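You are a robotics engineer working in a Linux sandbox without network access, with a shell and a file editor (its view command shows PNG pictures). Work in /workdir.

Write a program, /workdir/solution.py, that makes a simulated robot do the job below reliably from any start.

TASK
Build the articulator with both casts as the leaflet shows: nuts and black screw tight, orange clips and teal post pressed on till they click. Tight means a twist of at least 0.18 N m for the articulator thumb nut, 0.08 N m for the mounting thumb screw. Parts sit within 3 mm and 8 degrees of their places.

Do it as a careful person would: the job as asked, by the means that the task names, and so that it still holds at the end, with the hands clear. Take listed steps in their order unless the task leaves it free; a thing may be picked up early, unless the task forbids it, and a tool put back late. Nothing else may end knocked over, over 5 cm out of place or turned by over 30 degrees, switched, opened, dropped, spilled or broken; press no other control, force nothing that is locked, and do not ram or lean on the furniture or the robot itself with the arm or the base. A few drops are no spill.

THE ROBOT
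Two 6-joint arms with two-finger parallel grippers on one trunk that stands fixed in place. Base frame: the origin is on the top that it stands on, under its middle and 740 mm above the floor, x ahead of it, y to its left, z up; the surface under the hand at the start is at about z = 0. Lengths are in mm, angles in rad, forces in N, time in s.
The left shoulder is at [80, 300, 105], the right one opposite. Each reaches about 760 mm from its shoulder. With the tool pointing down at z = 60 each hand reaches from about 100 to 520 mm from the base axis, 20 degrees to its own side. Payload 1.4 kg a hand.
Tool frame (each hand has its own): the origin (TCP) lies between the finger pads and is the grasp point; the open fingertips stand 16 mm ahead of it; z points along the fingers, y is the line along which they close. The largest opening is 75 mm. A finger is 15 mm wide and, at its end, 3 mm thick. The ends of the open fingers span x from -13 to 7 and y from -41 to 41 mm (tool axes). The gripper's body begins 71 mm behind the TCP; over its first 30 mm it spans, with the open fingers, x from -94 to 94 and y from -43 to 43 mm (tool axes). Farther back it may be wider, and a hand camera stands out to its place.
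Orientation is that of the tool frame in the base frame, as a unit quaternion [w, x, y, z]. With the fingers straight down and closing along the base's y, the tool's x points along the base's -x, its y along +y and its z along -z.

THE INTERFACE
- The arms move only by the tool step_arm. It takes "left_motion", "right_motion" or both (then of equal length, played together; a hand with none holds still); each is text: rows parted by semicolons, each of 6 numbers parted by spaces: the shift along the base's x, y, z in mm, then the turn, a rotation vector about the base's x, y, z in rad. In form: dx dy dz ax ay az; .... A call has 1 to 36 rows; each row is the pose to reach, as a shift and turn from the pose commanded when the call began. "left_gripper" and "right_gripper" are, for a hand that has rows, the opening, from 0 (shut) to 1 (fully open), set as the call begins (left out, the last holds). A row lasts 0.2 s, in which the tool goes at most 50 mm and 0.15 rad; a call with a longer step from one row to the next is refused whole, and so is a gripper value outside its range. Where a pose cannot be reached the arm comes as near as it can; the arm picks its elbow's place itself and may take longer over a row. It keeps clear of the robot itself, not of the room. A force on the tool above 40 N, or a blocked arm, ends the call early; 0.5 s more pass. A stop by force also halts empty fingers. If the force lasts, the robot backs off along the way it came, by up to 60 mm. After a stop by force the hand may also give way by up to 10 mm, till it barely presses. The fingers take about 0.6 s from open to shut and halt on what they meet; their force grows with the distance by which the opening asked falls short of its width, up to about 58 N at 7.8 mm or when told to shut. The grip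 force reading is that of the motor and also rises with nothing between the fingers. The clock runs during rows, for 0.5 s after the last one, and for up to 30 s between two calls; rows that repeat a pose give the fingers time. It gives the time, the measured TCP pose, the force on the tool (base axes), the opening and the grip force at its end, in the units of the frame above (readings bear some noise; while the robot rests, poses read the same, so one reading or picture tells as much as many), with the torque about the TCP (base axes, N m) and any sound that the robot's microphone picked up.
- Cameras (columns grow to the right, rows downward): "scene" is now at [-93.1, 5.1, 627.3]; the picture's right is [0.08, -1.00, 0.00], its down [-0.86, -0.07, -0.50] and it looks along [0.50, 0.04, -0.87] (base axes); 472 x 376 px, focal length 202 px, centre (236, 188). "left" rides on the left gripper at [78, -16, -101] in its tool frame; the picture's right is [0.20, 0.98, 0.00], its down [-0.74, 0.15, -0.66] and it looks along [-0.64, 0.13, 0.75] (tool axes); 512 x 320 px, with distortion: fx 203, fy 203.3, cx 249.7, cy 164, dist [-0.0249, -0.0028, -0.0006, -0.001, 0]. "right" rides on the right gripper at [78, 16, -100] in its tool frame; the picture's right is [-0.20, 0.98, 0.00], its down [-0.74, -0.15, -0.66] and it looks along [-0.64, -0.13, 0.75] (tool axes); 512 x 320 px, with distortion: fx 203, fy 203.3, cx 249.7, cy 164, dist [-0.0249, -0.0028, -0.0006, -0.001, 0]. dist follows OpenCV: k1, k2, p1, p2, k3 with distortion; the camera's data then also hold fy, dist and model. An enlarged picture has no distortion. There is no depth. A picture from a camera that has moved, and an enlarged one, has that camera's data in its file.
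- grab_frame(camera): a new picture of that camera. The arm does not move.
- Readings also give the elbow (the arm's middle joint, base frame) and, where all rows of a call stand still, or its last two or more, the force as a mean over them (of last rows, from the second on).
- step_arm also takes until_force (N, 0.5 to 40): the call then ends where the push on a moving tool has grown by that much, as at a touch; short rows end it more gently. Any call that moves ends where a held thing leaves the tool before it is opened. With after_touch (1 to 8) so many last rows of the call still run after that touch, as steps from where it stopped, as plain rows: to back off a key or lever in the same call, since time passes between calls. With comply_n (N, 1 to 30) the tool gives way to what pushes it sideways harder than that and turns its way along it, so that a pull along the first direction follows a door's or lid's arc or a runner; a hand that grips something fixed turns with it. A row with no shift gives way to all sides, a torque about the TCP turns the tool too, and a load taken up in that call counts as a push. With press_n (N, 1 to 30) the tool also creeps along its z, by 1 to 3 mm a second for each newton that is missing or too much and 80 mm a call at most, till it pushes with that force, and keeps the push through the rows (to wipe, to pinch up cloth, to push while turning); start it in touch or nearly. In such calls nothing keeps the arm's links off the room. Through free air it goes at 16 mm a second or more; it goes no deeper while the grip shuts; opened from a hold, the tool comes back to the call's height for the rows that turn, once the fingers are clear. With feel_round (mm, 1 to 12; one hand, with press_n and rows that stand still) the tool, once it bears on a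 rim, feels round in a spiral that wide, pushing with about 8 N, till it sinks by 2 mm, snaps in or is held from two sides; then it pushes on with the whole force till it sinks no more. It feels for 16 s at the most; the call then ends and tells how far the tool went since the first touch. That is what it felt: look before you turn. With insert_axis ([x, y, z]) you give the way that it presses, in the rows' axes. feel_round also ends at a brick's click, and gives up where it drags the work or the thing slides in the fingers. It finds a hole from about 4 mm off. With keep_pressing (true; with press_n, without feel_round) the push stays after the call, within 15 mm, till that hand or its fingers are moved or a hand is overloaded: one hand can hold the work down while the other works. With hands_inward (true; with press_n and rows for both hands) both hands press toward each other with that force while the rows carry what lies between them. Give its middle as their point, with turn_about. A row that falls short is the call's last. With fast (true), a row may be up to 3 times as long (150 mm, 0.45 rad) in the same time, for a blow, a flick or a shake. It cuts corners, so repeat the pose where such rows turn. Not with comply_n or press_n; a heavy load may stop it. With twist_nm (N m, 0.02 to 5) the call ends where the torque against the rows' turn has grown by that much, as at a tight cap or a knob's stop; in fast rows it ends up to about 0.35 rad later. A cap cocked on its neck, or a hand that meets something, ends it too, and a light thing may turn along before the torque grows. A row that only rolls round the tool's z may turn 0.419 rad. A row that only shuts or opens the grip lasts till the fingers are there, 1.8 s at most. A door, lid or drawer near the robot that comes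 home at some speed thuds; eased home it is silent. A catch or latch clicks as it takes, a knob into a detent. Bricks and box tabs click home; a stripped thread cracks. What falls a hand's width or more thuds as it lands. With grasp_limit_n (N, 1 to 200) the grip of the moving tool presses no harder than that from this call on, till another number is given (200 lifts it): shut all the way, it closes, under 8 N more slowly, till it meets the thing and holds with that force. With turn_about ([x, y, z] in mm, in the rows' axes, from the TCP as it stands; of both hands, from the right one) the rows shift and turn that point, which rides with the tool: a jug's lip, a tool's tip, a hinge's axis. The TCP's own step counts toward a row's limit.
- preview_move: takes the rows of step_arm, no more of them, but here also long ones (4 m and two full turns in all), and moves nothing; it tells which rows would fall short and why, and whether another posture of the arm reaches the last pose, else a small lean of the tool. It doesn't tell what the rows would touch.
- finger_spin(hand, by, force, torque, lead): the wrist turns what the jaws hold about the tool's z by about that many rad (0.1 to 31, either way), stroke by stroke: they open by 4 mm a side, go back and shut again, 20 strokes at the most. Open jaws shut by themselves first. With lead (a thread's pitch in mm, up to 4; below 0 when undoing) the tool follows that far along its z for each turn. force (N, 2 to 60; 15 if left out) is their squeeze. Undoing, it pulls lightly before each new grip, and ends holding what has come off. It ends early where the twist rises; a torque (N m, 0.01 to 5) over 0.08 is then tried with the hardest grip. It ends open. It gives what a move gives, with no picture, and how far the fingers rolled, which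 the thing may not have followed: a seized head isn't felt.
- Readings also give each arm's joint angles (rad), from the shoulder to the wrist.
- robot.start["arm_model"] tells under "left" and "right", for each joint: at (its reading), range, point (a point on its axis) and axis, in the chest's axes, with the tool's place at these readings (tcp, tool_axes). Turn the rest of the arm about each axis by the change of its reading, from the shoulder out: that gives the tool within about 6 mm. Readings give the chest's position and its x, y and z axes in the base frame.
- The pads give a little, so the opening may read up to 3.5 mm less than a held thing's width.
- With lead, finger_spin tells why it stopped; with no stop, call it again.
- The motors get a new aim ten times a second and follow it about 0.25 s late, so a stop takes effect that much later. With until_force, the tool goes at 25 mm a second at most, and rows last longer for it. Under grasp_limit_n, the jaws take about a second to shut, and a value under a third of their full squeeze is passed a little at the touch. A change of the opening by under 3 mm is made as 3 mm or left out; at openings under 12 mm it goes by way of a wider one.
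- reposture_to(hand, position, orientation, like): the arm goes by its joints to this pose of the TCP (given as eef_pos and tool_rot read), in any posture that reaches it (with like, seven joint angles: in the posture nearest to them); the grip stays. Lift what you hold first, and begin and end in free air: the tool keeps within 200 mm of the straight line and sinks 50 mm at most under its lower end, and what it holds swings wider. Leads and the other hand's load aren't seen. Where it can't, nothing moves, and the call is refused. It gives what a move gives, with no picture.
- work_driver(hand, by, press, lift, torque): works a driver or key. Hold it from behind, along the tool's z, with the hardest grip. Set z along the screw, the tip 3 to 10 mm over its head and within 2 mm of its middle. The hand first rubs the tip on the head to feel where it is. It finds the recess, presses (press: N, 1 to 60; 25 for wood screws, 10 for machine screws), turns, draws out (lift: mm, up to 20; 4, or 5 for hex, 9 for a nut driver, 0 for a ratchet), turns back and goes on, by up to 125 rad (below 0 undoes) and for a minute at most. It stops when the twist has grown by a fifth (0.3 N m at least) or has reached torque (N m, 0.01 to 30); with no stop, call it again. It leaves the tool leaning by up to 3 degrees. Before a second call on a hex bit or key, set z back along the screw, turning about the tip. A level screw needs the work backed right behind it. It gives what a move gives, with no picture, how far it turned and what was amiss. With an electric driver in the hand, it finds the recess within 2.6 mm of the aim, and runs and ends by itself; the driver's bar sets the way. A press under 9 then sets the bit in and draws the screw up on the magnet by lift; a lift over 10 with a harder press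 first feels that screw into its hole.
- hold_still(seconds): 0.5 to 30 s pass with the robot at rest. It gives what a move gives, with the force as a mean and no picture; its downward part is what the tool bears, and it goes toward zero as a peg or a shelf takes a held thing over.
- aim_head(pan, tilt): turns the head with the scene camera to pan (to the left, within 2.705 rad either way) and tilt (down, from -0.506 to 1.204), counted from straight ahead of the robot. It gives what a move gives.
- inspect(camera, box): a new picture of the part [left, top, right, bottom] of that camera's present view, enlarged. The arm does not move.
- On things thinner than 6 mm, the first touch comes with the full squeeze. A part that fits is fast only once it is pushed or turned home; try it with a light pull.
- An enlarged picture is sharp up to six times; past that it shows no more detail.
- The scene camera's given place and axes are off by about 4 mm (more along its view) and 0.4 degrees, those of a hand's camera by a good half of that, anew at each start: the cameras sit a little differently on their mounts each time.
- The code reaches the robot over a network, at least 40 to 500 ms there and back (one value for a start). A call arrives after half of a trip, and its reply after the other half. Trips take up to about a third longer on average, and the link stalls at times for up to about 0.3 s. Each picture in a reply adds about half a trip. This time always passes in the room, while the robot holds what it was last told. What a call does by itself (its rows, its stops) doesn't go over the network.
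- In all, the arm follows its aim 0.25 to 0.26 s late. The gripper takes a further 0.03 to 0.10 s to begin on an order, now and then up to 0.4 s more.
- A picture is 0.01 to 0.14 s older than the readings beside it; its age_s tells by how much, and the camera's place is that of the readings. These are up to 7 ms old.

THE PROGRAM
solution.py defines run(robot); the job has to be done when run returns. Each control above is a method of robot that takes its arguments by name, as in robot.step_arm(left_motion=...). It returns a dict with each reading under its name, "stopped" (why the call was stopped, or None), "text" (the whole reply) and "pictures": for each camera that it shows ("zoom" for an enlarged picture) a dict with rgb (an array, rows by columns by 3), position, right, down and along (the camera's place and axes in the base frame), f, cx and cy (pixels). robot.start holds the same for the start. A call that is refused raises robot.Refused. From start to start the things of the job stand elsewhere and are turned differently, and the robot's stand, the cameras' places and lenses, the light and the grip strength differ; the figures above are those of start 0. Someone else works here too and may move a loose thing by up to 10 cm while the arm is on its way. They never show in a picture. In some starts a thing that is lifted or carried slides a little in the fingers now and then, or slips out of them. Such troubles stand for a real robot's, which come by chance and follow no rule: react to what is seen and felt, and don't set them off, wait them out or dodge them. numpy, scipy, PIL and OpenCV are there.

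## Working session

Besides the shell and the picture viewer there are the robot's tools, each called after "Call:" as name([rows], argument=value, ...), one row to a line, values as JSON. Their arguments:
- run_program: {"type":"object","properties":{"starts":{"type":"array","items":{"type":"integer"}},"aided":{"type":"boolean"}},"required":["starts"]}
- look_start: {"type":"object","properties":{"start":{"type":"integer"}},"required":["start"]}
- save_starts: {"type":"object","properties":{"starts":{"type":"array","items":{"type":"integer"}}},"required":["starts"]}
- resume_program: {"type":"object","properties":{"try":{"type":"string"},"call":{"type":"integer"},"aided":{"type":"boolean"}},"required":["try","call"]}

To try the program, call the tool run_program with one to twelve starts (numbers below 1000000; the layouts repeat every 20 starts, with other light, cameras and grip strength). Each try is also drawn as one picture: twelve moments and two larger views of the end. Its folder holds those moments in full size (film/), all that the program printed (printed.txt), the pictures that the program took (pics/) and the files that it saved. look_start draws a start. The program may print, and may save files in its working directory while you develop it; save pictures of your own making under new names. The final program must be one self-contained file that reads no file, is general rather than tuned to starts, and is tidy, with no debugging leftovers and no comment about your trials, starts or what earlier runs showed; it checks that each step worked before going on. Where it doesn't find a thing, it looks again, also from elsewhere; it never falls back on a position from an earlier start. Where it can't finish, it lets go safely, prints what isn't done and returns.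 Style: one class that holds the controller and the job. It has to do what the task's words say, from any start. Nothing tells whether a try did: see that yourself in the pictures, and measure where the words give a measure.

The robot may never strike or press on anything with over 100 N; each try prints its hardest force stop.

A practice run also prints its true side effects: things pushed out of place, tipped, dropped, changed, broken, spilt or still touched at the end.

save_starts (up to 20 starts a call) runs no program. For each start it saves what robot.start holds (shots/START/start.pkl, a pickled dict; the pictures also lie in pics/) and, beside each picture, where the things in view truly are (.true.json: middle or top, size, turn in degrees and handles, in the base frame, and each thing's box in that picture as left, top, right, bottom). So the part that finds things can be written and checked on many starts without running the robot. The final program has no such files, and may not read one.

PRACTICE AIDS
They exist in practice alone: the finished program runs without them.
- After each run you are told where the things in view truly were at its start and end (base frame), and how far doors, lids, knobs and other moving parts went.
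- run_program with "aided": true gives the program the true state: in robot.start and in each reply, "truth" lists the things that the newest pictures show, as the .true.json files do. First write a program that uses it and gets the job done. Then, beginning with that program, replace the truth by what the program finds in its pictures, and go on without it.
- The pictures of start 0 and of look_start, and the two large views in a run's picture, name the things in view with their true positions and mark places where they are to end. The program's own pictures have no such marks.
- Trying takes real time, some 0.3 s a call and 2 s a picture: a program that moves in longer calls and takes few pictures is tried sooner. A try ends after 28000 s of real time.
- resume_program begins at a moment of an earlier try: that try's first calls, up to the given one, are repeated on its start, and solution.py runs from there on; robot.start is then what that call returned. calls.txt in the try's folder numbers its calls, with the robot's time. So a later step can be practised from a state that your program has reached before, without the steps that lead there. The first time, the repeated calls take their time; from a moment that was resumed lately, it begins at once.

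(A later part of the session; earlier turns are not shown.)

Call:
resume_program(try="/workdir/runs/037_start5", call=136, aided=true)

```text
start 5: the program ran to its end; ended at 710 s after 137 calls; force stops 0; side effects: none; picture: runs/039_start5/film.png
truly, at the start (base frame, mm): column sleeve middle [286.0, 215.0, 39.0], turned -90.0 degrees; column sleeve middle [286.0, 265.0, 39.0], turned -90.0 degrees; hinge bridge middle [233.0, 315.0, 26.0], turned 0.0 degrees; pin table middle [266.0, -395.0, 14.0], turned -90.0 degrees; lower mounting plate middle [186.0, -220.0, 16.0], turned -90.0 degrees; lower study cast middle [184.0, -310.0, 22.0], turned -90.0 degrees; upper study cast middle [270.0, -315.0, 25.0], turned -90.0 degrees; upper mounting plate middle [274.0, -225.0, 14.0], turned -90.0 degrees; upper arm middle [236.0, 385.0, 23.0], turned -90.0 degrees; incisal pin middle [191.0, 460.0, 56.0], turned -90.0 degrees; articulator thumb nut middle [344.0, -240.0, 16.0], turned -90.0 degrees; hinge clip middle [231.0, 210.0, 15.0], turned -90.0 degrees; articulator thumb nut middle [344.0, -305.0, 16.0], turned -90.0 degrees; hinge clip middle [231.0, 262.0, 15.0], turned -90.0 degrees; articulator leaflet middle [518.0, -258.0, 133.0], turned -87.0 degrees; jaw leaflet middle [551.0, 255.0, 133.0], turned -90.0 degrees
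truly, at the end (base frame, mm): column sleeve middle [310.0, 25.0, 53.0], turned -123.0 degrees; column sleeve middle [310.0, 145.0, 53.0], turned -121.0 degrees; hinge bridge middle [310.0, 85.0, 102.0], turned -90.0 degrees; pin table middle [266.0, -395.0, 14.0], turned -90.0 degrees; lower mounting plate middle [186.0, -220.0, 16.0], turned -90.0 degrees; lower study cast middle [184.0, -310.0, 22.0], turned -90.0 degrees; wax bite middle [182.0, -398.0, 13.0], turned -90.0 degrees; upper study cast middle [270.0, -315.0, 25.0], turned -90.0 degrees; upper mounting plate middle [274.0, -225.0, 14.0], turned -90.0 degrees; upper arm middle [235.0, 385.0, 23.0], turned -90.0 degrees; articulator thumb nut middle [344.0, -240.0, 16.0], turned -90.0 degrees; hinge clip middle [231.0, 210.0, 15.0], turned -90.0 degrees; articulator thumb nut middle [344.0, -305.0, 16.0], turned -90.0 degrees; hinge clip middle [231.0, 262.0, 15.0], turned -90.0 degrees; articulator base middle [243.0, 85.0, 61.0], turned -90.0 degrees; articulator board middle [266.0, 30.0, 15.0], turned -90.0 degrees
[136 0s] SNAP 2
[136 0s] no grip bridge (3) 0.0s
[136 0s] no grip bridge (3) 0.0s
[136 0s] grip bridge (3) left yaw 90 tilt 15 cost 1.1 1.0s  seat
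[136 0s] changeover inf None
[136 0s] TURNOVER bridge (3) cost 82 left w 12 lean 90 -> 45 tilts 30 50 to [ 194. -125.] 7s
[146 352s] grasp True 11.9 tool miss [ 0.7  -0.65 -0.07] at [326.8 170.9  20.2  50.5  92.2  92.6]
[154 376s] SEARCH bridge (3)
[168 424s] RECOGNISE bridge (3) 3 [ 195. -129.] score 0.71 share 0.97 [ 205. -150.   20.] lean 90
[170 424s] no grip bridge (3) 0.0s
[170 424s] no grip bridge (3) 0.0s
[170 424s] grip bridge (3) left yaw 90 tilt 15 cost 1.1 1.0s  seat
[170 424s] changeover inf None
[170 424s] TURNOVER bridge (3) cost 69 right w 12 lean 90 -> 45 tilts 5 45 to [ 297. -132.] 8s
[180 457s] grasp True 11.9 tool miss [-0.75 -0.48  0.03] at [ 199.3 -133.8   20.1   88.9   16.1   16.3]
[184 472s]   pic r 203  [-1.2 -0.4 -1.1  0.3 -0.4 -0.2] mat:90 bri3:74 low6:21 upp11:19  inhand [ 0.4 -4.9  1.7 -6.   0.   1.5]
[188 481s] SEARCH bridge (3)
[200 512s] RECOGNISE bridge (3) 3 [ 300. -129.] score 0.69 share 0.98 [ 297. -135.   26.] lean 1
[202 512s] grip bridge (3) left yaw -59 tilt 15 cost 3.0 1.2s take seat
[207 539s]   pic l 203  [ 0.1 -0.1 -0.5  0.1  0.1 -0. ] mat:98 bri3:10 thu5:88 low6:78 low8:88 wax9:80 upp10:86 upp11:78 lef:95 LOST ['bridge (3)'] 
[209 546s] SEARCH bridge (3)
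[222 589s] RECOGNISE bridge (3) 3 [ 297. -134.] score 0.38 share 0.79 [289. -79.  23.] lean 9
[235 638s] RECOGNISE bridge (3) 3 [291. -78.] score 0.68 share 0.97 [278. -59.  26.] lean 0
[237 638s] grip bridge (3) left yaw -57 tilt 15 cost 2.4 0.8s take seat
[250 675s] grasp True 23.8 tool miss [-0.67 -0.07 -1.78] at [278.4 -58.5   7.9  -0.1  -0.1 -57.8]
[254 684s]   misfit 1.49 [ 0.5  1.1 27.4] [-1.   0.2 -0.1]
[257 688s]   misfit 2.23 [ 0.2  1.9 31.9] [-0.3  0.4  0.2]
[260 692s]   misfit 1.19 [ 0.1  0.9 32.8] [-0.2  0.2  0.2]
[263 696s]   misfit 0.8 [ 0.   0.5 33. ] [ 0.1 -0.1  0.2]
[266 700s]   misfit 0.91 [-0.4  0.5 20.8] [ 0.1 -0.1  0.3]
[269 704s]   misfit 0.83 [-0.2 -0.5  0. ] [ 0.3 -0.2  0.2]
[273 709s]   misfit 0.76 [ 0.  -0.7 -0.1] [-0.4 -0.1  0. ]
[273 709s] placed bridge (3) [ 74.04  -0.69  75.94  -0.39   0.27 -90.  ] base [234.24  85.67   7.91  -0.01  -0.03   0.29]
[273 709s] SNAP 3
real clock 01:23:04
real time 388 cpu 56
```

```bash
cd /workdir && python3 dev/make.py --snap 037_start2:nt162 --stop 4
```

```text
/workdir/runs/037_start2 call 162
```

Call:
resume_program(try="/workdir/runs/037_start2", call=162, aided=true)

```text
start 2: the program ran to its end; ended at 911 s after 207 calls; force stops 0; side effects: none; picture: runs/040_start2/film.png
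truly, at the start (base frame, mm): column sleeve middle [286.0, 215.0, 39.0], turned -90.0 degrees; column sleeve middle [286.0, 265.0, 39.0], turned -90.0 degrees; hinge bridge middle [233.0, 315.0, 26.0], turned 0.0 degrees; pin table middle [266.0, -395.0, 14.0], turned -90.0 degrees; lower mounting plate middle [186.0, -220.0, 16.0], turned -90.0 degrees; lower study cast middle [184.0, -310.0, 22.0], turned -90.0 degrees; upper study cast middle [270.0, -315.0, 25.0], turned -90.0 degrees; upper mounting plate middle [274.0, -225.0, 14.0], turned -90.0 degrees; upper arm middle [236.0, 385.0, 23.0], turned -90.0 degrees; incisal pin middle [191.0, 460.0, 56.0], turned -90.0 degrees; articulator thumb nut middle [344.0, -240.0, 16.0], turned -90.0 degrees; hinge clip middle [231.0, 210.0, 15.0], turned -90.0 degrees; articulator thumb nut middle [344.0, -305.0, 16.0], turned -90.0 degrees; hinge clip middle [231.0, 262.0, 15.0], turned -90.0 degrees; rest post middle [176.0, 230.0, 22.0], turned -90.0 degrees; jaw leaflet middle [551.0, 255.0, 133.0], turned -90.0 degrees
truly, at the end (base frame, mm): column sleeve middle [310.0, 25.0, 53.0], turned -122.0 degrees; column sleeve middle [310.0, 145.0, 53.0], turned -122.0 degrees; hinge bridge middle [309.0, 85.0, 102.0], turned -90.0 degrees; pin table middle [266.0, -395.0, 14.0], turned -90.0 degrees; lower mounting plate middle [186.0, -220.0, 16.0], turned -90.0 degrees; lower study cast middle [184.0, -310.0, 22.0], turned -90.0 degrees; wax bite middle [181.0, -398.0, 13.0], turned -90.0 degrees; upper study cast middle [335.0, -377.0, 25.0], turned -100.0 degrees; upper mounting plate middle [274.0, -225.0, 14.0], turned -90.0 degrees; upper arm middle [235.0, 385.0, 23.0], turned -90.0 degrees; articulator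 thumb nut middle [310.0, 145.0, 103.0], turned 116.0 degrees; hinge clip middle [231.0, 210.0, 15.0], turned -90.0 degrees; articulator thumb nut middle [344.0, -305.0, 16.0], turned -90.0 degrees; hinge clip middle [231.0, 262.0, 15.0], turned -90.0 degrees; mounting thumb screw middle [236.0, 460.0, 32.0], turned -90.0 degrees; rest post middle [176.0, 230.0, 22.0], turned -90.0 degrees
0.   0.3 -0.2]
[221 566s]   misfit 0.57 [-0.4  0.4 13.6] [-0.3 -0.1 -0.2]
[224 571s]   misfit 0.84 [-0.8  0.2  0.3] [-0.1  0.  -0. ]
[228 576s]   misfit 0.96 [-0.9  0.2  0.3] [ 0.1 -0.2 -0.2]
[228 576s] placed thumb nut (4) [ 73.1   60.17  95.79   0.28  -0.04 134.78] base [233.78  90.08   7.99   0.02  -0.03   0.13]
[228 576s] stroke left 89 -151
[243 620s]   stroke: part z 94.6 tool off [ 2.2 -0.8  0.2] base [233.61  90.13   0.11]
[250 644s]   stroke: part z 93.7 tool off [ 1.3 -0.8  1.2] base [233.57  90.06   0.1 ]
[257 671s]   stroke: part z 92.9 tool off [ 1.1 -1.1  0.7] base [233.6   90.04   0.12]
[264 697s]   stroke: part z 92.1 tool off [-0.1 -0.6  0.6] base [233.59  90.     0.12]
[271 723s]   stroke: part z 91.3 tool off [-0.2 -0.7 -0.1] base [233.6   89.99   0.11]
[278 748s]   stroke: part z 90.4 tool off [-0.5 -0.2 -0.3] base [233.57  89.98   0.11]
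[285 772s]   stroke: part z 89.7 tool off [-0.3 -0.7  1. ] base [233.52  90.02   0.12]
[292 796s]   stroke: part z 88.6 tool off [ 0.6 -0.1 -0.2] base [233.52  90.05   0.18]
[299 822s]   stroke: part z 88.0 tool off [-0.2  0.2 -0.2] base [233.45  89.97   0.16]
[301 829s] step_arm {'stopped': 'stopped in row 9 (left hand): the torque grew by the amount asked; the commanded pose is now the measured one'}
[305 834s]   stroke: part z 87.7 tool off [ 1.6  0.9 -0.9] base [233.37  90.1    0.17]
[305 834s]   misfit 0.16 [-0.1  0.  -7.8] [ 0.2  0.1 -0.9]
[346 879s]   TIGHTEN False [-0.02, 0.04, 0.06, 0.08, 0.22, 0.11, 0.13, 0.19, 0.19, 0.21, 0.29, 0.27, 0.26, 0.27, 0.29, 0.34, 0.23, 0.22, 0.22, 0.12, 0.19, 0.11, 0.16, 0.05, 0.07, 0.04, -0.03, -0.06, -0.21, -0.03] J6 -34.3 w 26.6 25.2
[350 884s]   stroke: part z 87.3 tool off [ 0.8 -1.6  1. ] base [233.26  90.05   0.05]
[352 889s] step_arm {'stopped': 'stopped in row 5 (left hand): the torque grew by the amount asked; the commanded pose is now the measured one'}
[356 893s]   stroke: part z 87.1 tool off [-0.5 -0.3 -0.5] base [233.37  89.98   0.05]
[356 893s]   misfit 0.46 [-0.1  0.4 -8.4] [ 0.2  0.1 -0.9]
[363 904s]   TIGHTEN True [0.21, 0.17, 0.25, 0.38, 0.38] J6 -1.9 w 25.9 25.9
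[367 908s]   stroke: part z 87.0 tool off [-0.7 -1.6 -0.6] base [233.39  89.94   0.05]
[367 908s]   misfit 0.65 [-0.2  0.6 -8.5] [ 0.2  0.1 -0.9]
[369 908s]   misfit 0.8 [-0.2  0.7 -1.2] [ 0.2 -0.2 -0.9]
[369 908s] placed thumb nut (4) [ 73.77  60.72  86.79   0.29   0.17 134.1 ] base [233.36  89.94   7.99   0.02  -0.03   0.05]
[369 908s] SNAP 4
real clock 01:50:40
real time 1219 cpu 50
```

```bash
cd /workdir && python3 dev/make.py && df -h /workdir | tail -1 && du -sh runs
```

```text
/dev/vda        252G  4.9G   77G   7% /
3.5G	runs
```

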